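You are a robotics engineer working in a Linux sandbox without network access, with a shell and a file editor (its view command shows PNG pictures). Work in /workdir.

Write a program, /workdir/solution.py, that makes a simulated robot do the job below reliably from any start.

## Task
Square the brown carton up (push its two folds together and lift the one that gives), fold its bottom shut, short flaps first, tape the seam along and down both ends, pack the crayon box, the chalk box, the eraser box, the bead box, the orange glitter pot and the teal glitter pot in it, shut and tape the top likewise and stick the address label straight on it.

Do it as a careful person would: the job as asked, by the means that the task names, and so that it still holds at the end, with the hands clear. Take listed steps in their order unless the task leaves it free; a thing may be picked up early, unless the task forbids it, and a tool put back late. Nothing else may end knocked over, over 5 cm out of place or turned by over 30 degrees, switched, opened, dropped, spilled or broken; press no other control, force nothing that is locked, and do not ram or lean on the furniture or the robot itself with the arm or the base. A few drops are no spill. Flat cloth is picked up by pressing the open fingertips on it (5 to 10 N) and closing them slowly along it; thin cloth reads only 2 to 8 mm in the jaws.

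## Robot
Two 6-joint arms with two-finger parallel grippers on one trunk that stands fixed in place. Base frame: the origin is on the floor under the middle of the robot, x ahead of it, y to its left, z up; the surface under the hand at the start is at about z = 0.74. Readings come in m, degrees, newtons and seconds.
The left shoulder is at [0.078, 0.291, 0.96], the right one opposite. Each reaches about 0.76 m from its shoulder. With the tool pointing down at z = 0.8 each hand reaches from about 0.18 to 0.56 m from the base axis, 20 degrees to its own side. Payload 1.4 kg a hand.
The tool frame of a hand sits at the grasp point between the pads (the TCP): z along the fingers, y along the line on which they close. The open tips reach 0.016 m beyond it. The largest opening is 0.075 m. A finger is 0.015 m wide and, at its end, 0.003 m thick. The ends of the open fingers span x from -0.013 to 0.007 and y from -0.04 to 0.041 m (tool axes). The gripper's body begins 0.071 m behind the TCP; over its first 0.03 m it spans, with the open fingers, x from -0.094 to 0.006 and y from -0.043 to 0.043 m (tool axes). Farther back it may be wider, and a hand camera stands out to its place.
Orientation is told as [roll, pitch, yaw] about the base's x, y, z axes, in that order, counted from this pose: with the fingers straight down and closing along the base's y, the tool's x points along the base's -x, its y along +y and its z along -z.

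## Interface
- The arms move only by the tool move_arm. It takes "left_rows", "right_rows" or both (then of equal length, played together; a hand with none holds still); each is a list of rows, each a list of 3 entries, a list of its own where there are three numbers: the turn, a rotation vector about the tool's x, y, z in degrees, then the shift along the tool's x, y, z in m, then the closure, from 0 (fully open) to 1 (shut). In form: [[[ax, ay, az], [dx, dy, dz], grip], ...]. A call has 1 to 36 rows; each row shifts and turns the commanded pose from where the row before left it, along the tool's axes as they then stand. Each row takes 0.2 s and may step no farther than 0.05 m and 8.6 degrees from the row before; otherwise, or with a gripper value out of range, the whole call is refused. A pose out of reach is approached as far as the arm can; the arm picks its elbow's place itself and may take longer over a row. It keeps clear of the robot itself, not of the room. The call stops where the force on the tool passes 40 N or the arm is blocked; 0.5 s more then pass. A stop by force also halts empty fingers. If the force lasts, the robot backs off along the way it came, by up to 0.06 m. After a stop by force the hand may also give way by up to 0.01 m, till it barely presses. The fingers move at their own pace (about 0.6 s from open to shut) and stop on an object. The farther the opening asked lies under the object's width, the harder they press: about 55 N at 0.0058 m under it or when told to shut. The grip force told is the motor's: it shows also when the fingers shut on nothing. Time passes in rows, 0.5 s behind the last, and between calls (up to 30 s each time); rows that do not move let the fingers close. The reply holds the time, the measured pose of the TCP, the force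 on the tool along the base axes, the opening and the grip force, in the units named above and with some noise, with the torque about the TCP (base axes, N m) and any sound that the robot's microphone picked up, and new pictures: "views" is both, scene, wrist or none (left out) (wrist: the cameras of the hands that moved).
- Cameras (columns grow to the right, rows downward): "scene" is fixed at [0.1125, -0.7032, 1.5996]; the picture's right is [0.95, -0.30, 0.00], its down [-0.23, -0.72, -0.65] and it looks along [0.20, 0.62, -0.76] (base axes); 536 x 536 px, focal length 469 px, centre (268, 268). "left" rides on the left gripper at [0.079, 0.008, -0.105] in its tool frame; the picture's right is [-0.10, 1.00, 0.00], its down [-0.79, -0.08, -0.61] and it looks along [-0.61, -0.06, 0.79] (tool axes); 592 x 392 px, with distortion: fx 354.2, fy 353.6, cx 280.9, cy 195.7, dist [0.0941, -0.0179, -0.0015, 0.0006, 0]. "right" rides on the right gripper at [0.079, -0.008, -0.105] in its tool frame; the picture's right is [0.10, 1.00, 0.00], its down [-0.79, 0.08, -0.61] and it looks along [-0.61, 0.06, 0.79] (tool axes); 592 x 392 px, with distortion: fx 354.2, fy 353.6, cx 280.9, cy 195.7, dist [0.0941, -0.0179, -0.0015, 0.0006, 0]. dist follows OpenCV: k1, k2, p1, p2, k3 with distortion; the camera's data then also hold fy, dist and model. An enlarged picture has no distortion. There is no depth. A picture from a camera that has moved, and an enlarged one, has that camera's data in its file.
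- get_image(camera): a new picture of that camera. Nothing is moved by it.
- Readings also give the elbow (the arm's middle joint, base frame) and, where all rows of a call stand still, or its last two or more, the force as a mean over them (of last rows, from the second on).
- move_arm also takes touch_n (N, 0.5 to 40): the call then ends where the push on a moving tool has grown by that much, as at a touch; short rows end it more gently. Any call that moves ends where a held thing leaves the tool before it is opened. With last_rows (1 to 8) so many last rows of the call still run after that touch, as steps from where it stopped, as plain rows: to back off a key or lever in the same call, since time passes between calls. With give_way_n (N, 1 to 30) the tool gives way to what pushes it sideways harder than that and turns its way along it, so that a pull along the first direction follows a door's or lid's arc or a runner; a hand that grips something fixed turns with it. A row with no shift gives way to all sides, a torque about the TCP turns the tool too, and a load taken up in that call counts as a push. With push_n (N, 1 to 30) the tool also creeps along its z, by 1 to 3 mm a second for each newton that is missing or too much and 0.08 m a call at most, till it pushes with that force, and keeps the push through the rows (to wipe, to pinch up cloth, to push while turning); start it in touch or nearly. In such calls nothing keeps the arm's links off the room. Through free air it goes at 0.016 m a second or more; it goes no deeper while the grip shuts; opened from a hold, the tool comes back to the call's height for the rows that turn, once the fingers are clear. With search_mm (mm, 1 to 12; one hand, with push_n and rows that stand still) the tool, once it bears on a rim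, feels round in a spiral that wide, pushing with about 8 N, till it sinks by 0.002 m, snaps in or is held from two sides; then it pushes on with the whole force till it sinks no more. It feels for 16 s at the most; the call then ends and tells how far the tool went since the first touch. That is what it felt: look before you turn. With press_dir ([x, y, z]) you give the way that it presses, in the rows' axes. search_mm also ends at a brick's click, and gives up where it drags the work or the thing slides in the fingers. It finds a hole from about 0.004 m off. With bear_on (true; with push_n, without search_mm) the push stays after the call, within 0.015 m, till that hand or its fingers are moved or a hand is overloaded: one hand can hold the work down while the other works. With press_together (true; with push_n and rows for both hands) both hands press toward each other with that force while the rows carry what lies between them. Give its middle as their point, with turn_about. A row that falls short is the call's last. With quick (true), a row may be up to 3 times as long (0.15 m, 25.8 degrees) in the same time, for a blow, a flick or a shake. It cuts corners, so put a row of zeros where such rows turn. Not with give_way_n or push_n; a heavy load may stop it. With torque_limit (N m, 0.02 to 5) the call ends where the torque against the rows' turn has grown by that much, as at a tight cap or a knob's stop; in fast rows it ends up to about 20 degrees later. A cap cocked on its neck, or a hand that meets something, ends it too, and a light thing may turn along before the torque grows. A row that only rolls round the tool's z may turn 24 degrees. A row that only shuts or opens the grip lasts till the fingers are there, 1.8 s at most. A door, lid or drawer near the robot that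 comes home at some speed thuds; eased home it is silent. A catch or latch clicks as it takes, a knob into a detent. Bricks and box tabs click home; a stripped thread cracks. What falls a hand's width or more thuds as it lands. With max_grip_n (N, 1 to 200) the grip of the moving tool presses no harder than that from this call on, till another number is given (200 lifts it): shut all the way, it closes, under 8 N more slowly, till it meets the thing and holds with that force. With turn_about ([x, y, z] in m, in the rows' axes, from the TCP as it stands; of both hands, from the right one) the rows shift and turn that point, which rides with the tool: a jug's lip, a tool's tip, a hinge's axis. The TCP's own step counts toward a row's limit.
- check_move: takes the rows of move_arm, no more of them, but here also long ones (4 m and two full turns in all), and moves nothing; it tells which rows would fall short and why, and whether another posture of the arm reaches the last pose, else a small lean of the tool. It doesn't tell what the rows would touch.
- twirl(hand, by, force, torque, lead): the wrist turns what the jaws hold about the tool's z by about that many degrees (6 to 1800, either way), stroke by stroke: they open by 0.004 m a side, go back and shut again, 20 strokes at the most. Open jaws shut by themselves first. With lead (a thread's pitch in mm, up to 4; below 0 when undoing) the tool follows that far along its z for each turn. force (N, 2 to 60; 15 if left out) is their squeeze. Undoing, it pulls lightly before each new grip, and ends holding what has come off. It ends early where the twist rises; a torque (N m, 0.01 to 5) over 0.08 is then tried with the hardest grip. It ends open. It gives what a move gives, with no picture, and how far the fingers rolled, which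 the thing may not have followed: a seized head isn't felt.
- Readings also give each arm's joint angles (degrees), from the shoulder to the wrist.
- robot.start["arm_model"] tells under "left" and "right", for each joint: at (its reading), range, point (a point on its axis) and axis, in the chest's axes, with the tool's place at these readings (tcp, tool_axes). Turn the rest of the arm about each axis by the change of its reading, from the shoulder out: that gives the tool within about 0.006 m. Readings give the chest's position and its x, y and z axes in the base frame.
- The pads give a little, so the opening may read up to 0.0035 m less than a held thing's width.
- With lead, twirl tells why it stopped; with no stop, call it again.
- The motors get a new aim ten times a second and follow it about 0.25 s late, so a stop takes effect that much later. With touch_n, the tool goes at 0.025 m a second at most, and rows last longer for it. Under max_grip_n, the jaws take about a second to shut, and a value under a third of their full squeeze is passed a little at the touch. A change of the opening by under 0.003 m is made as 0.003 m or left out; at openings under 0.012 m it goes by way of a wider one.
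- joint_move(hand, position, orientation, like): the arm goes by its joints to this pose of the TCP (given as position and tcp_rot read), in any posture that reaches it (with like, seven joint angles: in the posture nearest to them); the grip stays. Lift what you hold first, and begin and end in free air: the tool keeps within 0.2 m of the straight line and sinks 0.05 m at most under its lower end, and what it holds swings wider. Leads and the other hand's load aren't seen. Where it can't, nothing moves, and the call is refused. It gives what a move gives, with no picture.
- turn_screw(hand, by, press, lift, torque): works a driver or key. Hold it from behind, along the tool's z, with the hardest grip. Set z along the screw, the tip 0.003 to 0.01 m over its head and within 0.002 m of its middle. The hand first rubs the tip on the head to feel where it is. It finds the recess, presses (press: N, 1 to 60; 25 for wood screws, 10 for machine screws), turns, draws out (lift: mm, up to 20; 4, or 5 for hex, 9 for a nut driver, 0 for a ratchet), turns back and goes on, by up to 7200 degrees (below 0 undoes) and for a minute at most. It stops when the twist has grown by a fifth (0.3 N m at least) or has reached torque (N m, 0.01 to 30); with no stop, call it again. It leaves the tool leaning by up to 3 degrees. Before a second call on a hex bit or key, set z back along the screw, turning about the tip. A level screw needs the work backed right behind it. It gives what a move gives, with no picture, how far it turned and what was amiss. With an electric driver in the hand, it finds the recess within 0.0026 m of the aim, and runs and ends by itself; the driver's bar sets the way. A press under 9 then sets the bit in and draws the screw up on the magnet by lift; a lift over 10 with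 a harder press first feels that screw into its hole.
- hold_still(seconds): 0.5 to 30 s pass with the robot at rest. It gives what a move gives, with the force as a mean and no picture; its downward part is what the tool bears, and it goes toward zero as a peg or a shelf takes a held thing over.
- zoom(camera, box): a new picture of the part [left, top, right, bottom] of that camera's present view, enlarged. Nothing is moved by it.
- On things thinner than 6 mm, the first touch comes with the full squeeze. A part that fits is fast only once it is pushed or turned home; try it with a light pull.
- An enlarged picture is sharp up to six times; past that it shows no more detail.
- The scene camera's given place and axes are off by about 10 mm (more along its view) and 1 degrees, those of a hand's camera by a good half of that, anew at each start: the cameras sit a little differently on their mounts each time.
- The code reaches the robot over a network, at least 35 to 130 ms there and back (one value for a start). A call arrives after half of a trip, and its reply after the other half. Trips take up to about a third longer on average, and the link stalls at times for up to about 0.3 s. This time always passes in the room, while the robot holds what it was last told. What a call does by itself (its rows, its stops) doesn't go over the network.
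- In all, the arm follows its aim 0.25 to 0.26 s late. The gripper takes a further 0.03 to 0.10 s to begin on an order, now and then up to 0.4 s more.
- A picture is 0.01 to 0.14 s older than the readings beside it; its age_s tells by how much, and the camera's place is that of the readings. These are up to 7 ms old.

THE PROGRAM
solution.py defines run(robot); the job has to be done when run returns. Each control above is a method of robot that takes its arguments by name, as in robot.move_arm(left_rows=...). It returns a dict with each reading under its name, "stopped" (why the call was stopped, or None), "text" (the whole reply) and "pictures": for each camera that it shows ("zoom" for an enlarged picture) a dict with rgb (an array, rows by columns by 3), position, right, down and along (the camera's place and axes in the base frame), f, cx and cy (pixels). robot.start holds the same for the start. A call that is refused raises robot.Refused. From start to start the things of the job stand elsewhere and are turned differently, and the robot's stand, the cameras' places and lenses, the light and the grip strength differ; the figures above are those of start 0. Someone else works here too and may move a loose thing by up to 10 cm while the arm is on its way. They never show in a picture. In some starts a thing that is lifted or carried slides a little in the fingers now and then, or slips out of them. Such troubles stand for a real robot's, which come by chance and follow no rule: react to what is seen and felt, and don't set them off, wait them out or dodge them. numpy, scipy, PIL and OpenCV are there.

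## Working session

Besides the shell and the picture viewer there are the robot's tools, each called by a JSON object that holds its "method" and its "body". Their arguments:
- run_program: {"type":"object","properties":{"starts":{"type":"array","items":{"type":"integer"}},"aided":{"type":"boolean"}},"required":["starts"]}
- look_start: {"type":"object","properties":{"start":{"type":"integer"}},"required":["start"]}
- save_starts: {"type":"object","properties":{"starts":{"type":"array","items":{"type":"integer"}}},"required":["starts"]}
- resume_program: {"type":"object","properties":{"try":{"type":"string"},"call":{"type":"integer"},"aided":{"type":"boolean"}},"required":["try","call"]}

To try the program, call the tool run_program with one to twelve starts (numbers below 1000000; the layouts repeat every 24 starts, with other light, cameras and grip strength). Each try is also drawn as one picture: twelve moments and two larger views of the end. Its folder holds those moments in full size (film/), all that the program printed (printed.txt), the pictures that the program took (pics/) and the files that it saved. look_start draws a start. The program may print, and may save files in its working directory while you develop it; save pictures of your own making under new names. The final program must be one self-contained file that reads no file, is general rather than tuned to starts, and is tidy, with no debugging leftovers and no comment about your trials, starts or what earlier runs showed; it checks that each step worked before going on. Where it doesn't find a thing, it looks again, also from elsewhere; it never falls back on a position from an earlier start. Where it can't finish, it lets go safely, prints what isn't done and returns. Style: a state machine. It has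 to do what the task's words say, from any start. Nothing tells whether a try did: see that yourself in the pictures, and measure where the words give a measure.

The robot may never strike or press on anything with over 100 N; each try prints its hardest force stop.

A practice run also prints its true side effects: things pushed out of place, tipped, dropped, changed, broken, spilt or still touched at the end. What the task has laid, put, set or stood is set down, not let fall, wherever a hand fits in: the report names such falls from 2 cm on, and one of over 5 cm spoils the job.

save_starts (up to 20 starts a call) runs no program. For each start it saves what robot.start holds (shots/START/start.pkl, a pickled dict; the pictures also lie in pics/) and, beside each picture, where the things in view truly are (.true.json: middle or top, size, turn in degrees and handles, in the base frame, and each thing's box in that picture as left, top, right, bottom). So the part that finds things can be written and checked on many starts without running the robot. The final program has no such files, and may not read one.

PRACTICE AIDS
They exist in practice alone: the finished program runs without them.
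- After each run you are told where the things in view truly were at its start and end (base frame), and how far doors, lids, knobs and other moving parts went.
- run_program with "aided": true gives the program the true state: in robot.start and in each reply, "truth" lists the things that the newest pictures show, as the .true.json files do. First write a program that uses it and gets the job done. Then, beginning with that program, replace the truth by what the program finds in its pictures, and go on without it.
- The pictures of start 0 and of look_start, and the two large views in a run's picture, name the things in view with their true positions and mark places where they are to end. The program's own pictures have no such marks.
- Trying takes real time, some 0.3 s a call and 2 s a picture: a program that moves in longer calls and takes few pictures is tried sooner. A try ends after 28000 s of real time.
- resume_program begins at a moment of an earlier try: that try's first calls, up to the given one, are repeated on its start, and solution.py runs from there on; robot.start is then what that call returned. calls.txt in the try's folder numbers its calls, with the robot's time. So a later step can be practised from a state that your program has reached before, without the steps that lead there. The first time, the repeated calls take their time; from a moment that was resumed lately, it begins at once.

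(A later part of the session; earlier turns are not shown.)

{"method": "run_program", "body": {"starts": [12,0], "aided": true}}

```text
start 12: the program ran to its end; ended at 392 s after 224 calls; force stops 2, the hardest at 40 N; side effects: none; picture: runs/120_start12/film.png
truly, at the start (base frame, m): brown carton middle [0.397, 0.204, 0.742], turned -90.0 degrees; crayon box middle [0.587, 0.189, 0.75], turned 38.0 degrees; brown carton inside top [0.357, 0.204, 0.818], turned -90.0 degrees; chalk box middle [0.353, 0.5, 0.752], turned 122.0 degrees; eraser box middle [0.683, 0.383, 0.754], turned 34.0 degrees; bead box middle [0.46, 0.548, 0.755], turned -141.0 degrees; orange glitter pot middle [0.454, 0.361, 0.761], turned 73.0 degrees; teal glitter pot middle [0.462, 0.461, 0.761], turned 142.0 degrees; address label middle [0.425, -0.325, 0.815], turned -90.0 degrees; brown carton back bottom flap middle [0.314, 0.054, 0.751], turned to 0.0 degrees (shut 90.0, open 0.0); brown carton back wall middle [0.398, 0.054, 0.751], turned to 178.0 degrees (shut 90.0, open 0.0); brown carton front bottom flap middle [0.313, 0.204, 0.742], turned to 0.0 degrees (shut 90.0, open 0.0); brown carton back top flap middle [0.482, 0.055, 0.751], turned to 0.0 degrees (shut 90.0, open 0.0); brown carton left bottom flap middle [0.317, 0.234, 0.748], turned to 0.0 degrees (shut 90.0, open 0.0); brown carton left wall middle [0.397, 0.234, 0.748], turned to 2.0 degrees (shut 90.0, open 0.0); red tape gun middle [0.464, -0.186, 0.769], turned 2.0 degrees
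truly, at the end (base frame, m): brown carton middle [0.424, 0.22, 0.742], turned -92.0 degrees; crayon box middle [0.6, 0.485, 0.75], turned 50.0 degrees; brown carton inside top [0.384, 0.221, 0.818], turned -92.0 degrees; chalk box middle [0.353, 0.5, 0.752], turned 122.0 degrees; eraser box middle [0.683, 0.383, 0.754], turned 34.0 degrees; bead box middle [0.46, 0.548, 0.755], turned -141.0 degrees; orange glitter pot middle [0.433, 0.4, 0.761], turned 119.0 degrees; teal glitter pot middle [0.462, 0.461, 0.761], turned 142.0 degrees; address label middle [0.425, -0.325, 0.815], turned -90.0 degrees; red tape gun middle [0.27, -0.334, 0.769], turned 75.0 degrees; brown carton left bottom flap middle [0.345, 0.253, 0.748], turned to 0.0 degrees (shut 90.0, open 0.0); brown carton front bottom flap middle [0.34, 0.223, 0.742], turned to 0.0 degrees (shut 90.0, open 0.0); brown carton left wall middle [0.425, 0.25, 0.748], turned to 2.0 degrees (shut 90.0, open 0.0)
truly, parts that move: brown carton back bottom flap turns from 90 (shut) to 0 (open) degrees: 0 at the start, 0 to 0 on the way, 0 at the end; brown carton back wall turns from 90 (shut) to 0 (open) degrees: 178 at the start, 178 to 178 on the way, 178 at the end; brown carton front bottom flap turns from 90 (shut) to 0 (open) degrees: 0 at the start, 0 to 0 on the way, 0 at the end; brown carton back top flap turns from 90 (shut) to 0 (open) degrees: 0 at the start, 0 to 0 on the way, 0 at the end; brown carton left bottom flap turns from 90 (shut) to 0 (open) degrees: 0 at the start, 0 to 0 on the way, 0 at the end; brown carton left wall turns from 90 (shut) to 0 (open) degrees: 2 at the start, 2 to 2 on the way, 2 at the end; brown carton left top flap turns from 90 (shut) to 0 (open) degrees: 0 at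 the start, 0 to 0 on the way, 0 at the end; brown carton front top flap turns from 90 (shut) to 0 (open) degrees: 0 at the start, 0 to 0 on the way, 0 at the end
place_flat: stopped in row 4 (right hand): the force on the tool passed its limit at 40 N (the readings are from
place_flat: stopped in row 6 (right hand): the force on the tool passed its limit at 40 N (the readings are from
state place_flat todo 11

start 0: the program ran to its end; ended at 299 s after 189 calls; force stops 1, the hardest at 46 N; side effects: none; picture: runs/120_start0/film.png
truly, at the start (base frame, m): crayon box middle [0.272, 0.198, 0.75], turned -115.0 degrees; brown carton inside top [0.337, -0.084, 0.818], turned 14.0 degrees; chalk box middle [0.277, 0.436, 0.752], turned -82.0 degrees; eraser box middle [0.384, 0.414, 0.754], turned -60.0 degrees; bead box middle [0.553, 0.399, 0.755], turned 106.0 degrees; orange glitter pot middle [0.448, 0.275, 0.761], turned -117.0 degrees; teal glitter pot middle [0.443, 0.186, 0.761], turned -160.0 degrees; address label middle [0.406, -0.489, 0.815], turned -103.0 degrees; brown carton left wall middle [0.298, -0.053, 0.748], turned to 2.0 degrees (shut 90.0, open 0.0); brown carton left top flap middle [0.279, 0.024, 0.748], turned to 0.0 degrees (shut 90.0, open 0.0); brown carton left bottom flap middle [0.318, -0.13, 0.748], turned to 0.0 degrees (shut 90.0, open 0.0); brown carton front top flap middle [0.307, 0.036, 0.742], turned to 0.0 degrees (shut 90.0, open 0.0); brown carton front bottom flap middle [0.348, -0.127, 0.742], turned to 0.0 degrees (shut 90.0, open 0.0); brown carton back wall middle [0.473, -0.009, 0.751], turned to 178.0 degrees (shut 90.0, open 0.0); brown carton back top flap middle [0.452, 0.073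, 0.751], turned to 0.0 degrees (shut 90.0, open 0.0); red tape gun middle [0.344, -0.275, 0.769], turned 9.0 degrees
truly, at the end (base frame, m): crayon box middle [0.348, 0.3, 0.75], turned -29.0 degrees; brown carton inside top [0.299, -0.003, 0.818], turned -36.0 degrees; chalk box middle [0.277, 0.436, 0.752], turned -82.0 degrees; eraser box middle [0.384, 0.414, 0.754], turned -60.0 degrees; bead box middle [0.553, 0.399, 0.755], turned 106.0 degrees; orange glitter pot middle [0.448, 0.275, 0.761], turned -117.0 degrees; teal glitter pot middle [0.47, 0.337, 0.761], turned -125.0 degrees; address label middle [0.406, -0.489, 0.815], turned -103.0 degrees; red tape gun middle [0.251, -0.426, 0.769], turned 49.0 degrees; label feeder middle [0.431, -0.495, 0.777], turned -103.0 degrees
truly, parts that move: brown carton left wall turns from 90 (shut) to 0 (open) degrees: 2 at the start, 2 to 2.5 on the way, 2 at the end; brown carton left top flap turns from 90 (shut) to 0 (open) degrees: 0 at the start, -2.9 to 0 on the way, -1 at the end; brown carton left bottom flap turns from 90 (shut) to 0 (open) degrees: 0 at the start, -0.9 to 0.3 on the way, -0.5 at the end; brown carton front top flap turns from 90 (shut) to 0 (open) degrees: 0 at the start, -0.5 to 0.9 on the way, 0.9 at the end; brown carton front bottom flap turns from 90 (shut) to 0 (open) degrees: 0 at the start, 0 to 0.4 on the way, 0.4 at the end; brown carton back wall turns from 90 (shut) to 0 (open) degrees: 178 at the start, 178 to 178 on the way, 178 at the end; brown carton back top flap turns from 90 (shut) to 0 (open) degrees: 0 at the start, 0 to 0.1 on the way, 0.1 at the end; brown carton back bottom flap turns from 90 (shut) to 0 (open) degrees: 0 at the start, 0 to 0 on the way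, -0 at the end
place_flat: stopped in row 3 (right hand): the force on the tool passed its limit at 46 N (the readings are from
place_flat: out of reach
state place_flat todo 11
```

```bash
cd /workdir; cat > dev/r.sh <<'EOF'
#!/bin/bash
# dev/r.sh RUNDIR [from-call [to-call]] : short log
cd /workdir/runs/$1; python3 /workdir/dev/short.py log.txt | grep -v "heard: rip" | cut -c1-${W:-175} | awk -v a=${2:-0} -v b=${3:-99999} '{ if (match($0, /#[0-9]+/)) c=substr($0,RSTART+1,RLENGTH-1)+0; if (c>=a && c<=b) print }'
EOF
cat > dev/m.sh <<'EOF'
#!/bin/bash
# dev/m.sh RUNDIR cols scale globs... : montage into tmp/m.png
cd /workdir/runs/$1; c=$2; s=$3; shift; shift; shift
f=$(for g in "$@"; do ls s*$g*.jpg; done | sort -u); rm -f /workdir/tmp/m.png; python3 /workdir/dev/mont.py /workdir/tmp/m.png $c $s $f
EOF
chmod +x dev/r.sh dev/m.sh; dev/r.sh 120_start12; echo; dev/r.sh 120_start0 60
```

```text
== find_carton #0 t0 wall 0
   #8 flat (385,121) -90.0
   #12 card (741,48) 0 o0.74 c1.85 s0.65 
== calibrate #12 t8 wall 10
   #81 flat (385,121) -90.0
calibrated {'left': 11, 'right': 11} [0.1 0.4 0.7 0.5 0.7 0.3 0.5 0.3 1.  0.6 0.6 0.5 0.2 0.2 1.3 0.4 0.4 0.6 1.9 0.3 0.7 0.2 0.9 0.7 0.3] [0.394 0.128 0.74 ] -90.046997028541
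== survey #82 t120 wall 101
   #86 card (750,55) 0 o0.74 c1.85 s0.65 
   #86 gun (462,-185) 2 o0.89 c1.62 s1.00 err (-2,1) 0 old
   #86 feeder (419,-326) 0 o1.00 c1.66 s1.00 err (-6,-1) 0
   #86 crayon box (583,186) 37 o0.48 c1.56 s1.00 err (-4,-3) -1
   #86 chalk box (352,497) 121 o0.34 c1.25 s1.00 err (-1,-3) -1
   #86 eraser box (679,377) 33 o0.42 c1.57 s1.00 err (-4,-6) -1
   #86 bead box (459,543) 37 o0.52 c1.63 s1.00 err (-1,-5) -2
   #86 orange glitter pot (453,359) 0 o0.75 c1.66 s1.00 err (-1,-2) 0
   #86 teal glitter pot (461,457) 0 o0.70 c1.67 s1.00 err (-1,-4) 0
   #87 flat (394,128) -90.0
  squaring rooms (-4,14)
  work [ 0.47  -0.05   0.861] flat [0.394 0.128 0.74 ] -90 -> [0.43 0.12 0.74] -90
== shift_gun #87 t120 wall 110
   #91 gun (465,-187) 2 o0.90 c1.62 s0.59 err (1,-1) 0
#98 t142 gun r (408,-207,744) e(-2,0,-1) r(0,0,0) f(1,1,-1) w22 F4 L(-5,11,-17)
  gun rest [ 0.27 -0.33  0.74] 75 34 25
   #105 gun (268,-330) 75 o0.88 c1.53 s0.57 err (-2,4) 0
== make_room #106 t166 wall 156
  grip crayon box False Grip(turn=0, along=np.float64(0.026), height=np.float64(0.007), tilt=38, skew=0, lean=0) 23
   #112 crayon box (581,189) 38 o0.41 c1.53 s0.52 err (-6,0) 0
#121 t185 shut l (601,205,745) e(1,0,-1) r(0,0,0) f(3,1,-5) w52 F5 L(19,9,-14)
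  aside [0.59 0.48 0.74] 49 (24,21,24)
== make_room #131 t201 wall 190
  grip orange glitter pot False Grip(turn=0, along=0, height=0.028, tilt=4, skew=0, lean=0) 25
   #137 orange glitter pot (452,359) 0 o0.74 c1.68 s1.99 err (-2,-2) 0
#146 t218 shut l (452,358,766) e(1,0,-2) r(0,0,0) f(0,0,-6) w37 F5 L(17,11,-16)
  aside [0.43 0.4  0.74] 45 (26,32,27)
== make_room #156 t233 wall 218
== place_flat #157 t235 wall 220
   #158 flat (394,128) -90.0
  attitudes (23,22,20) (-10,-58,-81) (-10,-58,-81)
  attitudes (21,25,25) (13,73,-67) (13,73,-67)
  slide 3 of 3 (-184,0,3) (179,177,174)
#168 t259 clamp l (392,301,746) e(-2,-11,3) r(-2,1,0) f(1,-6,-1) w0 F10 L(-10,9,-10) | r (399,-57,748) e(5,-1,5) r(1,-1,-1) f(2,12,-7) w0 F13 L(10,-9,-10)
#169 t260 clamp l (392,301,746) e(-2,-11,3) r(-2,1,0) f(1,-6,-1) w0 F9 L(-10,9,-10) | r (399,-57,748) e(5,0,5) r(1,-1,-1) f(2,11,-7) w0 F12 L(10,-9,-10)
#170 t261 clamp l (405,279,753) e(-7,-29,10) r(-5,2,0) f(0,-2,1) w0 F6 L(10,-9,10) | r (407,-46,749) e(-5,14,7) r(3,-1,2) f(-2,2,1) w0 F4 L(10,-9,10)
== place_flat #173 t276 wall 254
   #179 flat (402,148) -91.4
  attitudes (22,21,25) (29,-51,-81) (29,-51,-81)
  attitudes (25,25,25) (13,73,-67) (13,73,-67)
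  slide 3 of 3 (-184,0,3) (153,164,176)
  #189 t301 move_arm !! stopped in row 4 (right hand): the force on the tool passed its limit at 40 N (the readings are from after the stop); the commanded pose is now the mea
#189 t301 trouble l (403,326,745) e(0,0,0) r(0,0,0) f(0,0,0) w0 F1 L(0,0,0) | r (406,-34,751) e(0,0,0) r(0,0,0) f(0,0,0) w0 F1 L(0,0,0)
   #190 trouble 
TROUBLE place_flat stopped in row 4 (right hand): the force on the tool passed its limit at 40 N (the readings are from 
== place_flat #196 t317 wall 291
   #197 flat (405,146) -90.4
  attitudes (16,18,22) (10,-58,-81) (10,-58,-81)
  attitudes (25,25,25) (13,73,-67) (13,73,-67)
  slide 3 of 3 (-184,0,3) (180,185,191)
#203 t338 clamp l (404,320,746) e(-1,-10,3) r(-2,0,0) f(1,-6,-1) w0 F9 L(-10,9,-14) | r (407,-38,748) e(4,0,5) r(0,-1,-1) f(3,11,-7) w0 F14 L(13,-9,-22)
#204 t338 clamp l (404,320,745) e(-1,-10,3) r(-2,0,0) f(1,-6,-1) w0 F8 L(-10,9,-14) | r (408,-38,748) e(4,0,5) r(0,-1,-1) f(3,11,-7) w0 F16 L(13,-9,-22)
#205 t339 clamp l (412,315,748) e(-6,-2,5) r(-2,1,1) f(3,-10,-8) w0 F12 L(10,-9,-14) | r (408,-39,749) e(-8,12,6) r(2,0,2) f(-1,2,1) w0 F10 L(13,-9,10)
#206 t340 clamp l (423,305,751) e(-7,1,8) r(-1,1,1) f(3,-11,-10) w0 F12 L(10,-9,-14) | r (411,-45,749) e(-18,19,6) r(3,3,3) f(1,3,0) w0 F10 L(13,-9,10)
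== place_flat #209 t355 wall 324
   #210 flat (418,143) -92.5
  attitudes (23,21,20) (-7,-40,-91) (-10,-58,-81)
  attitudes (25,25,25) (13,73,-67) (13,73,-67)
  slide 3 of 3 (-184,0,3) (187,173,174)
  #217 t376 move_arm !! stopped in row 6 (right hand): the force on the tool passed its limit at 40 N (the readings are from after the stop); the commanded pose is now the mea
#217 t376 trouble l (426,340,742) e(0,0,0) r(0,0,0) f(0,0,0) w0 F2 L(0,0,0) | r (413,-52,749) e(0,0,0) r(0,0,0) f(0,0,0) w0 F5 L(0,0,0)
   #218 trouble 
TROUBLE place_flat stopped in row 6 (right hand): the force on the tool passed its limit at 40 N (the readings are from 
== place_flat #224 t392 wall 351
end #224 t392 wall 351 ['square the carton up', 'fold the bottom shut and tape it', 'pack the crayon box', 'pack the chalk box', 'pack the eraser box', 'pack the bead box', 'p


   #81 flat (394,-32) 15.3
calibrated {'left': 11, 'right': 11} [0.1 0.2 0.4 0.5 0.5 0.7 0.8 0.4 0.5 0.6 1.5 1.  0.3 0.2 0.3 0.2 0.3 0.2 0.5 0.2 0.4 0.3 0.7 0.2 0.4] [ 0.402 -0.024  0.74 ] 14.5659508065
== survey #82 t119 wall 99
   #86 card (613,-46) 6 o0.77 c1.42 s0.73 
   #86 gun (351,-267) 10 o0.91 c1.63 s1.00 err (7,8) 1 old
   #86 feeder (409,-480) -13 o0.99 c1.66 s1.00 err (3,9) 0
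   #86 crayon box (273,197) 65 o0.55 c1.64 s1.00 err (1,-1) 0
   #86 chalk box (277,430) 96 o0.36 c1.22 s1.00 err (0,-6) -2
   #86 eraser box (383,410) 120 o0.47 c1.61 s1.00 err (-1,-4) 0
   #86 bead box (551,398) 109 o0.64 c1.73 s1.00 err (-2,-1) 3
   #86 orange glitter pot (447,274) 0 o0.49 c1.45 s1.00 err (-1,-1) 0
   #86 teal glitter pot (446,194) 0 o0.53 c1.33 s1.00 err (3,8) 0
   #87 flat (402,-24) 14.6
  squaring rooms (-188,14)
  work [ 0.435 -0.05   0.861] flat [ 0.402 -0.024  0.74 ] 15 -> [0.43 0.   0.74] -80
== shift_gun #87 t119 wall 109
   #89 gun (349,-271) 10 o0.89 c1.61 s0.57 err (5,4) 1
#96 t138 gun r (298,-298,744) e(1,-1,-1) r(0,0,0) f(1,-1,0) w22 F2 L(-9,9,-18)
  gun rest [ 0.255 -0.42   0.74 ] 50 38 25
   #103 gun (256,-423) 50 o0.88 c1.59 s0.55 err (5,3) 1
== make_room #104 t164 wall 162
  grip crayon box False Grip(turn=180, along=np.float64(0.026), height=np.float64(0.007), tilt=38, skew=0, lean=0) 12
   #110 crayon box (273,197) 65 o0.50 c1.59 s1.36 err (1,-1) 0
#119 t184 shut l (266,172,746) e(5,-2,-1) r(0,-1,0) f(0,-1,-3) w52 F1 L(-8,-7,-13)
  aside [0.35 0.3  0.74] 150 (22,28,20)
== make_room #129 t201 wall 197
  grip teal glitter pot False Grip(turn=0, along=0, height=0.028, tilt=4, skew=0, lean=0) 23
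   #135 teal glitter pot (444,190) 0 o0.65 c1.57 s2.00 err (1,4) 0
#144 t218 shut l (446,189,768) e(2,-1,0) r(0,0,0) f(0,-1,-5) w37 F5 L(13,9,-8)
  aside [0.47 0.34 0.74] 36 (27,28,24)
== make_room #154 t233 wall 226
== place_flat #155 t236 wall 227
   #156 flat (402,-24) 14.6
  attitudes (25,25,25,25,25,25,25,24,25,27,18,22,23) (-13,-73,-67) (10,-58,-81)
  attitudes (19,18,18,18,22,23,22,24,28,24,30,29,28) (-7,40,-91) (29,51,-81)
  slide 13 of 13 (-65,125,3) (76,93,109,115,124,139,158,183,188,182,159,147,118)
#161 t255 clamp l (311,80,744) e(3,-1,1) r(0,0,0) f(2,-10,-5) w0 F11 L(12,-9,-11) | r (367,-152,746) e(-4,10,3) r(2,0,1) f(-1,6,-2) w0 F7 L(0,9,-10)
#162 t256 clamp l (311,79,744) e(3,-1,1) r(0,0,0) f(2,-10,-5) w0 F10 L(12,-9,-11) | r (367,-152,746) e(-4,10,3) r(2,1,1) f(-1,6,-2) w0 F7 L(0,9,-10)
#163 t257 clamp l (333,88,746) e(8,-7,3) r(-1,-2,0) f(0,-3,1) w0 F8 L(12,-9,10) | r (360,-148,745) e(5,6,2) r(2,-1,0) f(-2,8,-5) w0 F9 L(-10,9,-10)
#164 t259 clamp l (343,98,746) e(2,-8,3) r(-2,-1,-1) f(0,-3,1) w0 F7 L(12,-9,10) | r (345,-139,745) e(9,5,2) r(2,-1,0) f(-2,9,-6) w0 F10 L(-10,9,-10)
#165 t260 clamp l (347,107,747) e(1,-8,4) r(-2,-1,-1) f(0,-3,1) w0 F5 L(12,-9,10) | r (309,-127,744) e(1,5,1) r(1,1,0) f(1,9,-9) w0 F7 L(-10,9,-10)
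#166 t262 clamp l (350,114,748) e(-6,-9,5) r(-2,1,0) f(-1,-3,0) w0 F6 L(12,-9,10) | r (285,-113,746) e(3,4,3) r(1,0,1) f(1,6,2) w0 F6 L(-10,9,-10)
#167 t263 clamp l (364,119,748) e(-7,-8,5) r(-2,1,0) f(-2,-4,-1) w0 F7 L(12,-9,10) | r (272,-98,746) e(6,3,3) r(1,-1,0) f(3,10,-8) w0 F7 L(-10,9,-10)
#168 t264 clamp l (381,120,748) e(-8,-8,5) r(-2,2,0) f(-3,-4,-1) w0 F7 L(12,-9,10) | r (256,-80,746) e(1,2,3) r(1,0,1) f(5,10,-9) w0 F5 L(-6,9,-10)
#169 t265 clamp l (391,118,748) e(-23,-9,5) r(-1,5,0) f(-2,-3,-1) w0 F6 L(12,-9,10) | r (254,-75,745) e(2,-12,2) r(-1,0,-2) f(8,22,-30) w0 F34 L(10,-9,-10)
  #170 t267 move_arm !! stopped in row 3 (right hand): the force on the tool passed its limit at 46 N (the readings are from after the stop); the commanded pose is now the mea
#170 t267 trouble l (403,115,748) e(0,0,0) r(0,0,0) f(0,0,0) w0 F7 L(0,0,0) | r (260,-73,746) e(0,0,0) r(0,0,0) f(0,0,0) w0 F6 L(0,0,0)
   #171 trouble 
TROUBLE place_flat stopped in row 3 (right hand): the force on the tool passed its limit at 46 N (the readings are from 
== place_flat #177 t281 wall 279
   #183 flat (384,-12) -35.4
  attitudes (24,23,19,25,24,24,24) (7,-40,-91) (10,-58,-81)
  attitudes (16,21,23,25,24,23,23) (-10,58,-81) (-10,58,-81)
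  slide 7 of 7 (-184,0,3) (20,34,59,89,120,150,181)
  #184 t291 move_arm !!  left hand out of reach, approached as far as the arm can: row 24 (row 24: the arm would meet the robot's body; short by 0.007 m and 0.0 degrees)
#184 t291 trouble l (214,116,778) e(0,0,0) r(0,0,0) f(0,0,0) w0 F3 L(0,0,0) | r (136,-605,921) e(5,-2,-13) r(2,1,0) f(-2,0,4) w0 F6 L(10,-9,10)
   #185 trouble 
TROUBLE place_flat out of reach 
== place_flat #189 t299 wall 297
end #189 t299 wall 297 ['square the carton up', 'fold the bottom shut and tape it', 'pack the crayon box', 'pack the chalk box', 'pack the eraser box', 'pack the bead box', 'p
```

```bash
cd /workdir; python3 dev/mont.py tmp/m.png 4 0.7 runs/120_start12/s*trouble*.jpg runs/120_start0/s*trouble*.jpg; grep -h "move_arm !! stopped" runs/120_start*/log.txt | cut -c1-420; cat tmp/dry_all.txt | tail -n +76 | grep -v "'fold', 'both'\|'fold', 'left', 'stand'\|^label\|TROUBLE label"
```

```text
  #170 t267 move_arm !! stopped in row 3 (right hand): the force on the tool passed its limit at 46 N (the readings are from after the stop); the commanded pose is now the measured one stopped in row 3 (right hand): the force on the tool passed its limit at 46 N (the readings are from after the stop); the commanded pose is now the measured one
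  #189 t301 move_arm !! stopped in row 4 (right hand): the force on the tool passed its limit at 40 N (the readings are from after the stop); the commanded pose is now the measured one stopped in row 4 (right hand): the force on the tool passed its limit at 40 N (the readings are from after the stop); the commanded pose is now the measured one
  #217 t376 move_arm !! stopped in row 6 (right hand): the force on the tool passed its limit at 40 N (the readings are from after the stop); the commanded pose is now the measured one stopped in row 6 (right hand): the force on the tool passed its limit at 40 N (the readings are from after the stop); the commanded pose is now the measured one
      HIT ('label', 'right', 'feeder') -10
L16 sim 920s cpu 93s {'make_room': 5, 'place_flat': 2, 'pack': 6, 'return_gun': 1}  TODO []
        slide 7 of 7 (-184,0,3) (122,140,158,175,181,185,183)
L19 sim 918s cpu 92s {'make_room': 4, 'place_flat': 2, 'pack': 6, 'return_gun': 1}  TODO []
        slide 9 of 9 (-184,0,3) (88,105,123,140,158,175,180,185,183)
L22 sim 873s cpu 84s {'make_room': 4, 'place_flat': 2, 'pack': 6, 'return_gun': 1}  TODO []
        slide 5 of 5 (-184,0,3) (149,146,142,139,135)
L23 sim 914s cpu 85s {'make_room': 2, 'place_flat': 2, 'pack': 7, 'return_gun': 2}  TODO []
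        slide 5 of 5 (-184,0,3) (186,185,184,183,182)
        slide 6 of 6 (-60,80,0) (109,103,97,91,85,78)
      HIT ('square', 'left', 'eraser box') 4
L3 sim 877s cpu 74s {'make_room': 1, 'place_flat': 1, 'pack': 7, 'return_gun': 2}  TODO []
        slide 7 of 7 (-60,80,0) (109,103,97,91,84,77,70)
```

View /workdir/tmp/m.png

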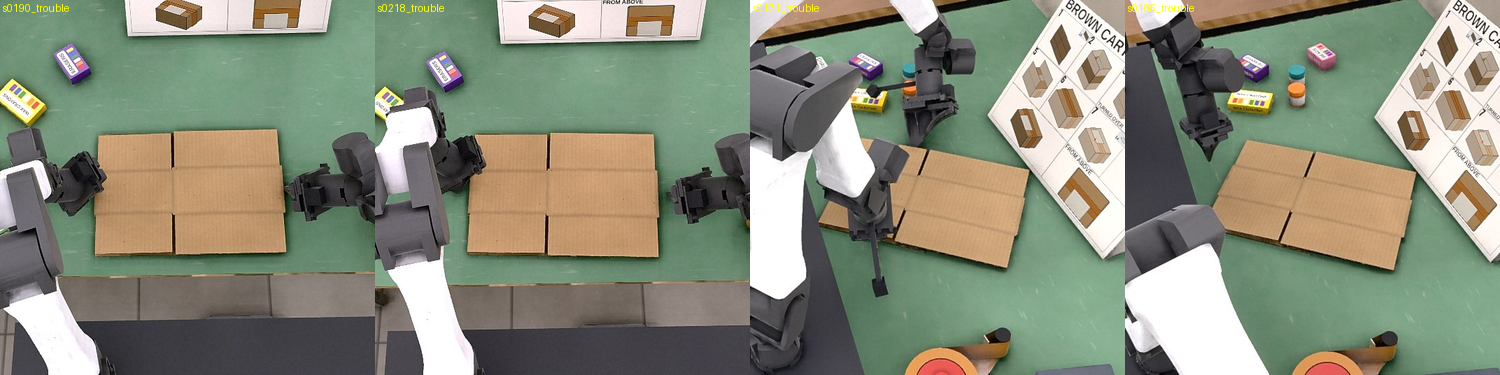

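```bash
cd /workdir; cat > dev/y3.py <<'EOF'
def experiment(job, body):
    for name, grip, force, tilt in (('open', 0, 7, 0), ('shut', 1, 7, 0), ('open_light', 0, 4, 0), ('open_tilt', 0, 7, 25)):
        F = job.flat = job.eyes.flat(job.flat)
        R = pointing(-25, tilt)
        at = F @ vec(0, 0, .011)
        body.approach('left', tip_at(at + .025 * Z, R), grip, 0)
        body.move(left=[tip_at(at, R), -force * Z], speed=.05); arms(name, ['left'])
        sign = 1 if name in ('open', 'open_light') else -1
        for k in range(1, 4):
            body.move(left=tip_at(at + sign * .015 * k * X, rot(Z, sign * 6 * k) @ R), speed=.05); arms(' drag', ['left'])
        body.move(left=[FREE, body.left.aimed.shifted(.04 * Z)])
        body.park('left')
    job.flat = job.eyes.flat(job.flat)
EOF
dev/b.sh dev/y3.py runs/120_start12/ck_0157_place_flat.pkl
```

```text
resume: runs/120_start12/ck_0157_place_flat.pkl
```

{"method": "resume_program", "body": {"try": "120_start12", "call": 157}}

```text
start 12: the program ran to its end; ended at 308 s after 41 calls; force stops 0; side effects: none; picture: runs/121_start12/film.png
truly, at the start (base frame, m): brown carton middle [0.397, 0.204, 0.742], turned -90.0 degrees; crayon box middle [0.587, 0.189, 0.75], turned 38.0 degrees; brown carton inside top [0.357, 0.204, 0.818], turned -90.0 degrees; chalk box middle [0.353, 0.5, 0.752], turned 122.0 degrees; eraser box middle [0.683, 0.383, 0.754], turned 34.0 degrees; bead box middle [0.46, 0.548, 0.755], turned -141.0 degrees; orange glitter pot middle [0.454, 0.361, 0.761], turned 73.0 degrees; teal glitter pot middle [0.462, 0.461, 0.761], turned 142.0 degrees; address label middle [0.425, -0.325, 0.815], turned -90.0 degrees; brown carton back bottom flap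 middle [0.314, 0.054, 0.751], turned to 0.0 degrees (shut 90.0, open 0.0); brown carton back wall middle [0.398, 0.054, 0.751], turned to 178.0 degrees (shut 90.0, open 0.0); brown carton front bottom flap middle [0.313, 0.204, 0.742], turned to 0.0 degrees (shut 90.0, open 0.0); brown carton back top flap middle [0.482, 0.055, 0.751], turned to 0.0 degrees (shut 90.0, open 0.0); brown carton left bottom flap middle [0.317, 0.234, 0.748], turned to 0.0 degrees (shut 90.0, open 0.0); brown carton left wall middle [0.397, 0.234, 0.748], turned to 2.0 degrees (shut 90.0, open 0.0); red tape gun middle [0.464, -0.186, 0.769], turned 2.0 degrees
truly, at the end (base frame, m): brown carton middle [0.415, 0.202, 0.742], turned -77.0 degrees; crayon box middle [0.6, 0.485, 0.75], turned 50.0 degrees; brown carton inside top [0.377, 0.193, 0.818], turned -77.0 degrees; chalk box middle [0.353, 0.5, 0.752], turned 122.0 degrees; eraser box middle [0.683, 0.383, 0.754], turned 34.0 degrees; bead box middle [0.46, 0.548, 0.755], turned -141.0 degrees; orange glitter pot middle [0.433, 0.4, 0.761], turned 119.0 degrees; teal glitter pot middle [0.462, 0.461, 0.761], turned 142.0 degrees; address label middle [0.425, -0.325, 0.815], turned -90.0 degrees; red tape gun middle [0.27, -0.334, 0.769], turned 75.0 degrees; brown carton left bottom flap middle [0.33, 0.213, 0.748], turned to 0.0 degrees (shut 90.0, open 0.0); brown carton left wall middle [0.408, 0.231, 0.748], turned to 2.0 degrees (shut 90.0, open 0.0); brown carton front bottom flap middle [0.334, 0.183, 0.742], turned to 0.0 degrees (shut 90.0, open 0.0); brown carton left top flap middle [0.486, 0.25, 0.748], turned to 0.0 degrees (shut 90.0, open 0.0)
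truly, parts that move: brown carton back bottom flap turns from 90 (shut) to 0 (open) degrees: 0 at the start, 0 to 0 on the way, 0 at the end; brown carton back wall turns from 90 (shut) to 0 (open) degrees: 178 at the start, 178 to 178 on the way, 178 at the end; brown carton front bottom flap turns from 90 (shut) to 0 (open) degrees: 0 at the start, 0 to 0 on the way, 0 at the end; brown carton back top flap turns from 90 (shut) to 0 (open) degrees: 0 at the start, 0 to 0 on the way, 0 at the end; brown carton left bottom flap turns from 90 (shut) to 0 (open) degrees: 0 at the start, 0 to 0 on the way, 0 at the end; brown carton left wall turns from 90 (shut) to 0 (open) degrees: 2 at the start, 2 to 2 on the way, 2 at the end; brown carton left top flap turns from 90 (shut) to 0 (open) degrees: 0 at the start, 0 to 0 on the way, 0 at the end; brown carton front top flap turns from 90 (shut) to 0 (open) degrees: 0 at the start, 0 to 0 on the way, 0 at the end
state place_flat todo 11
```

```bash
cd /workdir; dev/r.sh $(basename $(dev/last.sh)); cat tmp/dry_all.txt | tail -n +90 | grep -v "'fold', 'both'\|'fold', 'left', 'stand'\|^label\|TROUBLE label\|slide"
```

```text
   #158 flat (394,128) -90.0
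#161 t243 open l (393,129,753) e(0,1,2) r(0,0,0) f(1,1,-13) w75 F11 L(10,14,-19)
#162 t244  drag l (391,130,753) e(-17,2,2) r(1,3,-2) f(2,2,-6) w75 F10 L(10,-9,10)
#163 t245  drag l (398,132,753) e(-26,4,2) r(1,5,-2) f(2,2,-6) w75 F11 L(10,-9,10)
#164 t246  drag l (420,131,753) e(-19,4,2) r(0,4,-1) f(2,1,-7) w75 F10 L(10,-9,10)
   #167 flat (423,129) -81.6
#171 t262 shut l (420,129,753) e(-2,1,2) r(0,0,0) f(1,1,-14) w0 F13 L(17,12,-19)
#172 t262  drag l (419,126,753) e(12,-2,2) r(-1,-2,1) f(0,-1,-8) w0 F11 L(-10,12,-19)
#173 t264  drag l (418,125,754) e(26,-4,3) r(-1,-5,1) f(-2,-1,-7) w0 F9 L(-10,12,-19)
#174 t265  drag l (409,124,754) e(32,-5,3) r(-1,-7,0) f(-2,-1,-6) w0 F10 L(-10,12,-19)
   #177 flat (414,128) -82.3
#182 t281 open_light l (413,129,753) e(-1,1,2) r(0,0,0) f(0,1,-9) w74 F8 L(10,9,-10)
#183 t282  drag l (419,130,753) e(-10,2,2) r(1,2,-1) f(1,1,-4) w74 F10 L(10,-9,10)
#184 t283  drag l (434,129,753) e(-9,0,2) r(0,1,-1) f(1,1,-3) w74 F9 L(10,-9,10)
#185 t284  drag l (450,129,753) e(-8,1,2) r(0,1,-1) f(0,1,-3) w74 F9 L(10,-9,10)
   #188 flat (452,126) -71.6
#192 t299 open_tilt l (452,127,756) e(0,0,5) r(0,0,0) f(5,-1,-18) w74 F16 L(18,9,-16)
#193 t300  drag l (452,122,758) e(16,-4,7) r(-1,-3,2) f(-1,0,-5) w74 F8 L(-10,9,-16)
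#194 t301  drag l (442,121,758) e(20,-5,7) r(-2,-4,2) f(-2,0,-4) w74 F8 L(-10,9,-16)
#195 t302  drag l (429,121,759) e(23,-5,8) r(-2,-4,2) f(-2,-1,-5) w74 F8 L(-10,9,-16)
   #198 flat (429,127) -77.1
end #198 t308 wall 63 ['square the carton up', 'fold the bottom shut and tape it', 'pack the crayon box', 'pack the chalk box', 'pack the eraser box', 'pack the bead box', 'pa

L22 sim 873s cpu 84s {'make_room': 4, 'place_flat': 2, 'pack': 6, 'return_gun': 1}  TODO []
L23 sim 914s cpu 85s {'make_room': 2, 'place_flat': 2, 'pack': 7, 'return_gun': 2}  TODO []
      HIT ('square', 'left', 'eraser box') 4
L3 sim 877s cpu 74s {'make_room': 1, 'place_flat': 1, 'pack': 7, 'return_gun': 2}  TODO []
L4 sim 851s cpu 72s {'make_room': 2, 'place_flat': 1, 'pack': 6, 'return_gun': 1}  TODO []
      HIT ('label', 'right', 'feeder') -7
L5 sim 878s cpu 73s {'make_room': 1, 'place_flat': 1, 'pack': 7, 'return_gun': 2}  TODO []
      HIT ('label', 'right', 'feeder') -8
L7 sim 912s cpu 85s {'make_room': 3, 'place_flat': 1, 'pack': 7, 'return_gun': 2}  TODO []
      HIT ('label', 'right', 'feeder') -7
L8 sim 842s cpu 81s {'make_room': 1, 'place_flat': 1, 'pack': 7, 'return_gun': 1}  TODO []
      HIT ('true_up', 'both', 'arms') -5
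      HIT ('label', 'right', 'feeder') -6
```

```bash
cd /workdir; python3 - <<'EOF'
exec(open('dev/ed.py').read())
between('g1_square', "FLAT_CLAMPS = ", "def sliding_way", '''FLAT_PRESSES = [(vec(*a, .012), vec(*b, .012)) for a, b in (
    ((-.15, 0), (.15, 0)), ((-.08, 0), (.15, 0)), ((-.15, .09), (.15, -.09)), ((-.15, -.09), (.15, .09)), ((-.15, .09), (.15, .09)),
    ((-.15, -.09), (.15, -.09)), ((-.08, .09), (.08, -.09)), ((-.08, -.09), (.08, .09)), ((.07, -.09), (.07, .09)))]
CARTON_CLAMPS = [(vec(-LONG / 2 - .003, 0, 0), vec(LONG / 2 + .003, 0, 0))] + [
    (vec(x, SHORT / 2 + .003, 0), vec(x, -SHORT / 2 - .003, 0)) for x in (-.06, 0, .06)]


''')
between('g1_square', "def slide(body", "class Squaring", '''def slide(body, way, shape, pairs):
    """Slide a thing through frames with a fingertip of each hand, at the best of these pairs of points, as far as the
    arms allow. The flat carton is pressed from above, the opened one from two sides. Returns the frame it has come to."""
    touched = [[TABLE_TOP, moved(shape, frame)] for frame in way]
    plans = []
    for pair in pairs + [pair[::-1] for pair in pairs]:
        spots = np.array([frame @ np.array(pair) for frame in way])
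        apart = (spots[:, 0] - spots[:, 1])[:, 1] > -.03
        if apart[:2].all():
            rooms = [body.rooms(hand, spots[:, k], body.surroundings, touched) for k, hand in enumerate(HANDS)]
            least = np.minimum.accumulate(np.where(apart, np.min([room.max(1) for room in rooms], 0), -9))
            count = int((least > 6).sum())
            plans.append((count + .01 * least[count - 1] + .3 * min(spots[:max(count, 1), :, 0].min(), .34), count, spots, rooms))
    for _, count, spots, rooms in sorted(plans, key=lambda plan: -plan[0]):
        if count < 2:
            break
        pushes = np.tile(-Z, (count, 2, 1)) if shape is FLAT else unit(spots[:count, ::-1] - spots[:count])
        poses = [[tip_at(*both) for both in zip(spots[:, k], smoothest(rooms[k][:count], -25 * pushes[:, k] @ ATTITUDES[:, :, 2].T))]
                 for k in range(2)]
        gaps = [body.clearance("left", body.left.angles(left)[None], [], body.right.angles(right), 0)[0]
                for left, right in zip(*poses)]
        count = int((np.minimum.accumulate(gaps) > .003).sum())
        if count < 2:
            continue
        log("  slide", count, "of", len(way), ints(1000 * way[0].local(spots[0]).ravel()), ints(1000 * np.array(gaps)))
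        first, last = ([poses[k][n].shifted(-.018 * pushes[n, k]) for k in range(2)] for n in (0, count - 1))
        for hand, pose in zip(HANDS, first):
            body.approach(hand, pose.shifted(.015 * Z), 1, 0)
        body.move(*([first[k], poses[k][0]] for k in range(2)), speed=.04)
        if shape is FLAT:
            body.drag(poses[0][:count], poses[1][:count], 4)
        else:
            body.clamp(poses[0][:count], poses[1][:count], 9)
        body.move(*([(pose, FREE), pose.shifted(.02 * Z)] for pose in last), speed=.06)
        return way[count - 1]
    raise Trouble("the carton cannot be slid")


''')
sub('d_body', '''    def clamp(self, lefts, rights, force, down=0.0):
        """Lead a thing between the two hands' fingertips through poses; tell whether it has stayed between them.
''', '''    def drag(self, lefts, rights, force):
        """Press a thing on the table with both hands and lead it through poses, pulling harder where they lag."""
        pulls = np.zeros((2, 3))
        for poses in [*zip(lefts, rights), (lefts[-1], rights[-1])]:
            self.move(*((pose, pull - force * Z) for pose, pull in zip(poses, pulls)), speed=.05, spin=20); arms("drag")
            pulls = (pulls + .5 * vec(self.left.wanting, self.right.wanting) * vec(1, 1, 0)).clip(-3, 3)

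    def clamp(self, lefts, rights, force):
        """Lead a thing between the two hands' fingertips through poses, as long as it stays between them.
''')
sub('d_body', '''            self.move((left, -force * axis - down * Z), (right, force * axis - down * Z), speed=.05, spin=20); dbg("clamp")
            if norm(self.left.tip - self.right.tip) < span - .022:
                return False
        return True
''', '''            self.move((left, -force * axis), (right, force * axis), speed=.05, spin=20); dbg("clamp")
            if norm(self.left.tip - self.right.tip) < span - .022:
                return
''')
sub('h_job', '''        count = slide(body, way, FLAT, FLAT_CLAMPS, 8, 2)
        if not count:
            raise Trouble("the flat carton cannot be slid into reach")
        self.flat = way[count - 1]
''', '''        self.flat = slide(body, way, FLAT, FLAT_PRESSES)
''')
sub('h_job', '''        count = slide(body, way, shape, CARTON_CLAMPS, 9)
        if not count:
            raise Trouble("the carton cannot be slid")
        self.carton = body.things["carton"] = carton._replace(pose=way[count - 1])
''', '''        self.carton = body.things["carton"] = carton._replace(pose=slide(body, way, shape, CARTON_CLAMPS))
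''')
EOF
cat > dev/y3.py <<'EOF'
def experiment(job, body):
    arm = body.right
    A = PARK['right']; B = A.shifted(vec(.05, .05, .05))
    def round_trip(tag):
        for P in (B, A):
            body.move(right=P); arms(tag, ['right'])
    round_trip('plain')
    arm.sent = arm.sent.shifted(vec(.0, 0, .015))
    round_trip('offset')
    for k in range(2):
        r = body.robot.joint_move(hand='right', position=arm.sent.p.tolist(), orientation=Rotation.from_matrix(arm.sent.R @ DOWN).as_euler('xyz', degrees=True).tolist(), like=list(body.robot.last['right_joint angles']))
        body.read(r); arms('jm', ['right'])
        round_trip('synced')
    drive(job, ('fold',), 1)
EOF
dev/b.sh dev/y3.py runs/120_start12/ck_0157_place_flat.pkl
```

```text
resume: runs/120_start12/ck_0157_place_flat.pkl
```

{"method": "resume_program", "body": {"try": "120_start12", "call": 157, "aided": true}}

```text
start 12: the program ran to its end; ended at 413 s after 77 calls; force stops 0; side effects: none; picture: runs/122_start12/film.png
truly, at the start (base frame, m): brown carton middle [0.397, 0.204, 0.742], turned -90.0 degrees; crayon box middle [0.587, 0.189, 0.75], turned 38.0 degrees; brown carton inside top [0.357, 0.204, 0.818], turned -90.0 degrees; chalk box middle [0.353, 0.5, 0.752], turned 122.0 degrees; eraser box middle [0.683, 0.383, 0.754], turned 34.0 degrees; bead box middle [0.46, 0.548, 0.755], turned -141.0 degrees; orange glitter pot middle [0.454, 0.361, 0.761], turned 73.0 degrees; teal glitter pot middle [0.462, 0.461, 0.761], turned 142.0 degrees; address label middle [0.425, -0.325, 0.815], turned -90.0 degrees; brown carton back bottom flap middle [0.314, 0.054, 0.751], turned to 0.0 degrees (shut 90.0, open 0.0); brown carton back wall middle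 [0.398, 0.054, 0.751], turned to 178.0 degrees (shut 90.0, open 0.0); brown carton front bottom flap middle [0.313, 0.204, 0.742], turned to 0.0 degrees (shut 90.0, open 0.0); brown carton back top flap middle [0.482, 0.055, 0.751], turned to 0.0 degrees (shut 90.0, open 0.0); brown carton left bottom flap middle [0.317, 0.234, 0.748], turned to 0.0 degrees (shut 90.0, open 0.0); brown carton left wall middle [0.397, 0.234, 0.748], turned to 2.0 degrees (shut 90.0, open 0.0); red tape gun middle [0.464, -0.186, 0.769], turned 2.0 degrees
truly, at the end (base frame, m): brown carton middle [0.423, -0.109, 0.861], turned -36.0 degrees; crayon box middle [0.6, 0.485, 0.75], turned 50.0 degrees; brown carton inside top [0.468, -0.047, 0.901], turned -36.0 degrees; chalk box middle [0.353, 0.5, 0.752], turned 122.0 degrees; eraser box middle [0.683, 0.383, 0.754], turned 34.0 degrees; bead box middle [0.46, 0.548, 0.755], turned -141.0 degrees; orange glitter pot middle [0.433, 0.4, 0.761], turned 119.0 degrees; teal glitter pot middle [0.462, 0.461, 0.761], turned 142.0 degrees; address label middle [0.425, -0.325, 0.815], turned -90.0 degrees; red tape gun middle [0.27, -0.334, 0.769], turned 75.0 degrees
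truly, parts that move: brown carton back bottom flap turns from 90 (shut) to 0 (open) degrees: 0 at the start, -15.1 to 0.5 on the way, -1.1 at the end; brown carton back wall turns from 90 (shut) to 0 (open) degrees: 178 at the start, 48.9 to 178 on the way, 92.9 at the end; brown carton front bottom flap turns from 90 (shut) to 0 (open) degrees: 0 at the start, 0 to 0 on the way, -0 at the end; brown carton back top flap turns from 90 (shut) to 0 (open) degrees: 0 at the start, 0 to 2.2 on the way, 0.6 at the end; brown carton left bottom flap turns from 90 (shut) to 0 (open) degrees: 0 at the start, 0 to 0.4 on the way, 0.4 at the end; brown carton left wall turns from 90 (shut) to 0 (open) degrees: 2 at the start, 2 to 131.1 on the way, 87.1 at the end; brown carton left top flap turns from 90 (shut) to 0 (open) degrees: 0 at the start, 0 to 0 on the way, 0 at the end; brown carton front top flap turns from 90 (shut) to 0 (open) degrees: 0 at the start, 0 to 0 on the way, 0 at the end
state fold todo 10
```

```bash
cd /workdir; dev/r.sh $(basename $(dev/last.sh))
```

```text
#158 t236 plain r (180,-552,980) e(-1,0,-4) r(0,0,1) f(0,0,8) w50 F3 L(-10,-9,10)
#159 t238 plain r (132,-600,934) e(0,3,0) r(0,0,-1) f(-1,-1,-5) w50 F2 L(10,9,-10)
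#160 t239 offset r (179,-553,963) e(-2,0,-21) r(0,0,0) f(1,1,20) w50 F2 L(-10,-9,10)
#161 t240 offset r (129,-601,918) e(-3,2,-16) r(0,0,-1) f(0,1,5) w50 F3 L(10,9,-10)
#162 t241 jm r (129,-602,922) e(-2,0,-12) r(0,0,0) f(0,0,3) w50 F7 L(10,9,-10)
#163 t242 synced r (182,-555,981) e(1,-2,-3) r(0,0,1) f(0,0,6) w50 F3 L(-10,-9,10)
#164 t244 synced r (131,-599,935) e(-1,3,1) r(0,0,0) f(-1,-1,-5) w50 F2 L(10,9,-10)
#165 t244 jm r (131,-601,933) e(-1,1,-1) r(0,0,0) f(-1,0,-4) w50 F3 L(10,9,-10)
#166 t246 synced r (180,-554,983) e(-2,-1,-1) r(0,0,1) f(1,0,5) w50 F2 L(-10,-9,10)
#167 t247 synced r (130,-602,936) e(-2,0,2) r(0,0,0) f(-1,0,-6) w50 F2 L(10,9,-10)
== place_flat #167 t247 wall 8
   #168 flat (394,128) -90.0
  attitudes (24,35,38) (20,-7,-98) (20,-7,-98)
  attitudes (24,38,38) (20,-7,-98) (20,-7,-98)
  slide 3 of 3 (-150,-90,12,150,-90,12) (19,37,55)
#175 t265 drag l (302,279,754) e(-2,1,2) r(0,0,0) f(2,0,-16) w0 F8 L(13,9,-18) | r (301,-25,752) e(-3,-3,0) r(0,0,0) f(0,1,-12) w0 F11 L(16,11,-12)
#176 t266 drag l (301,277,749) e(-21,3,-3) r(0,4,0) f(1,-2,-5) w0 F8 L(13,-9,10) | r (302,-27,753) e(-19,-1,1) r(0,3,1) f(3,-2,-5) w0 F12 L(16,-9,10)
#177 t267 drag l (331,271,752) e(-9,1,0) r(0,2,0) f(2,-2,-7) w0 F7 L(13,-9,10) | r (327,-34,752) e(-13,-4,1) r(-1,3,0) f(3,-1,-7) w0 F8 L(16,-9,10)
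#178 t268 drag l (331,271,752) e(-9,1,0) r(0,2,0) f(3,-2,-7) w0 F7 L(13,-9,10) | r (327,-34,753) e(-13,-4,1) r(-1,3,1) f(4,0,-7) w0 F10 L(16,-9,10)
== place_flat #181 t279 wall 35
   #182 flat (423,119) -90.9
== square #182 t279 wall 36
   #185 flat (423,119) -90.9
#189 t295 pressed 363.9 l (419,290,740) e(-7,-13,-1) r(-2,2,0) f(1,-14,1) w0 F17 L(-10,13,-10) | r (418,-74,746) e(-2,-5,3) r(-1,1,-1) f(1,20,-6) w11 F23 L(17,-9,-10)
#190 t297 lifted 352.9 l (420,292,739) e(-6,-12,-2) r(-1,1,0) f(1,-15,1) w0 F17 L(-10,13,-10) | r (417,-53,814) e(-3,6,12) r(2,1,0) f(1,18,-3) w11 F18 L(-10,-9,10)
#191 t301 at 105 l (425,243,742) e(0,5,-1) r(1,0,0) f(0,-2,2) w0 F6 L(10,-9,10) | r (417,59,893) e(-5,1,3) r(1,0,1) f(0,2,-5) w0 F8 L(10,-9,10)
#193 t305 at 134 l (427,352,835) e(0,-2,-5) r(0,1,0) f(0,2,3) w0 F4 L(-10,-9,10) | r (419,131,861) e(-4,5,8) r(1,0,0) f(0,-1,-5) w0 F7 L(10,-9,10)
#194 t308 opened l (427,352,836) e(1,-2,-4) r(0,1,0) f(0,2,3) w0 F3 L(-10,-9,10) | r (421,-34,935) e(1,0,-8) r(-1,1,0) f(-1,-2,3) w0 F7 L(-10,9,10)
== stand_up #194 t308 wall 66
   #196 carton (425,116,814) -90 th71 (-1,0,9,-4) o0.98 c1.97 s1.00 | 
  stand (45, 15, -1, 45, 0.02) 12
#201 t329 pinched l (355,53,925) e(4,-5,11) r(0,-3,-2) f(-9,9,6) w4 F3 L(-10,-9,10) | r (130,-599,933) e(-1,3,-1) r(1,0,0) f(-1,0,1) w0 F5 L(-10,9,10)
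#202 t335 stood l (566,-21,976) e(-1,0,30) r(-1,-1,0) f(4,-3,-4) w2 F10 L(10,9,-10) | r (130,-599,933) e(-1,3,-1) r(1,0,0) f(-1,0,1) w0 F3 L(-10,9,10)
== true_up #205 t339 wall 96
   #206 carton (481,-90,861) -20 th68 (1,3,2,-3) o0.93 c1.71 s1.00 | 
  hold right F (0.0, -36, 1) (11,18,21,23,25,23,21,21,5,18,34)
  hold left L (-0.05, 48, -1) (30,30,23,21,17,21,23,23,16,23,15)
#215 t363 both l (484,-8,968) e(-3,5,3) r(1,0,0) f(4,-4,-5) w3 F3 L(9,16,-10) | r (575,-126,933) e(-5,0,-16) r(-1,3,0) f(0,-1,4) w3 F7 L(-10,9,-10)
#216 t367 squared l (482,37,971) e(4,-4,6) r(-1,-1,-1) f(1,-1,-1) w3 F6 L(-10,9,-10) | r (550,-125,941) e(-4,-9,-8) r(-2,1,-1) f(1,2,-1) w3 F9 L(10,-9,-10)
#217 t372 trued l (479,38,969) e(1,-3,5) r(-1,-1,0) f(0,0,0) w3 F3 L(-10,9,-10) | r (523,-88,978) e(3,2,-6) r(0,0,0) f(-6,-2,6) w45 F3 L(-10,-9,10)
== crease #217 t372 wall 142
   #219 carton (469,-53,861) -38 th87 (-1,24,1,-2) o0.92 c1.61 s0.84 |  Rb:22
  stance F (0.01, 18, -15) (16,14,17,17,19,18,13)
#230 t400 creased l (477,41,967) e(-1,0,2) r(0,0,1) f(0,0,0) w3 F2 L(-10,9,-10) | r (483,-15,974) e(1,1,-12) r(-1,1,0) f(-2,-2,5) w0 F3 L(-10,-9,8)
   #234 carton (466,-49,861) -37 th86 (3,98,2,-1) o0.92 c1.65 s1.00 | 
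== centre #234 t413 wall 202
== fold #234 t413 wall 202
end #234 t413 wall 202 ['fold the bottom shut and tape it', 'pack the crayon box', 'pack the chalk box', 'pack the eraser box', 'pack the bead box', 'pack the orange glitter p
```

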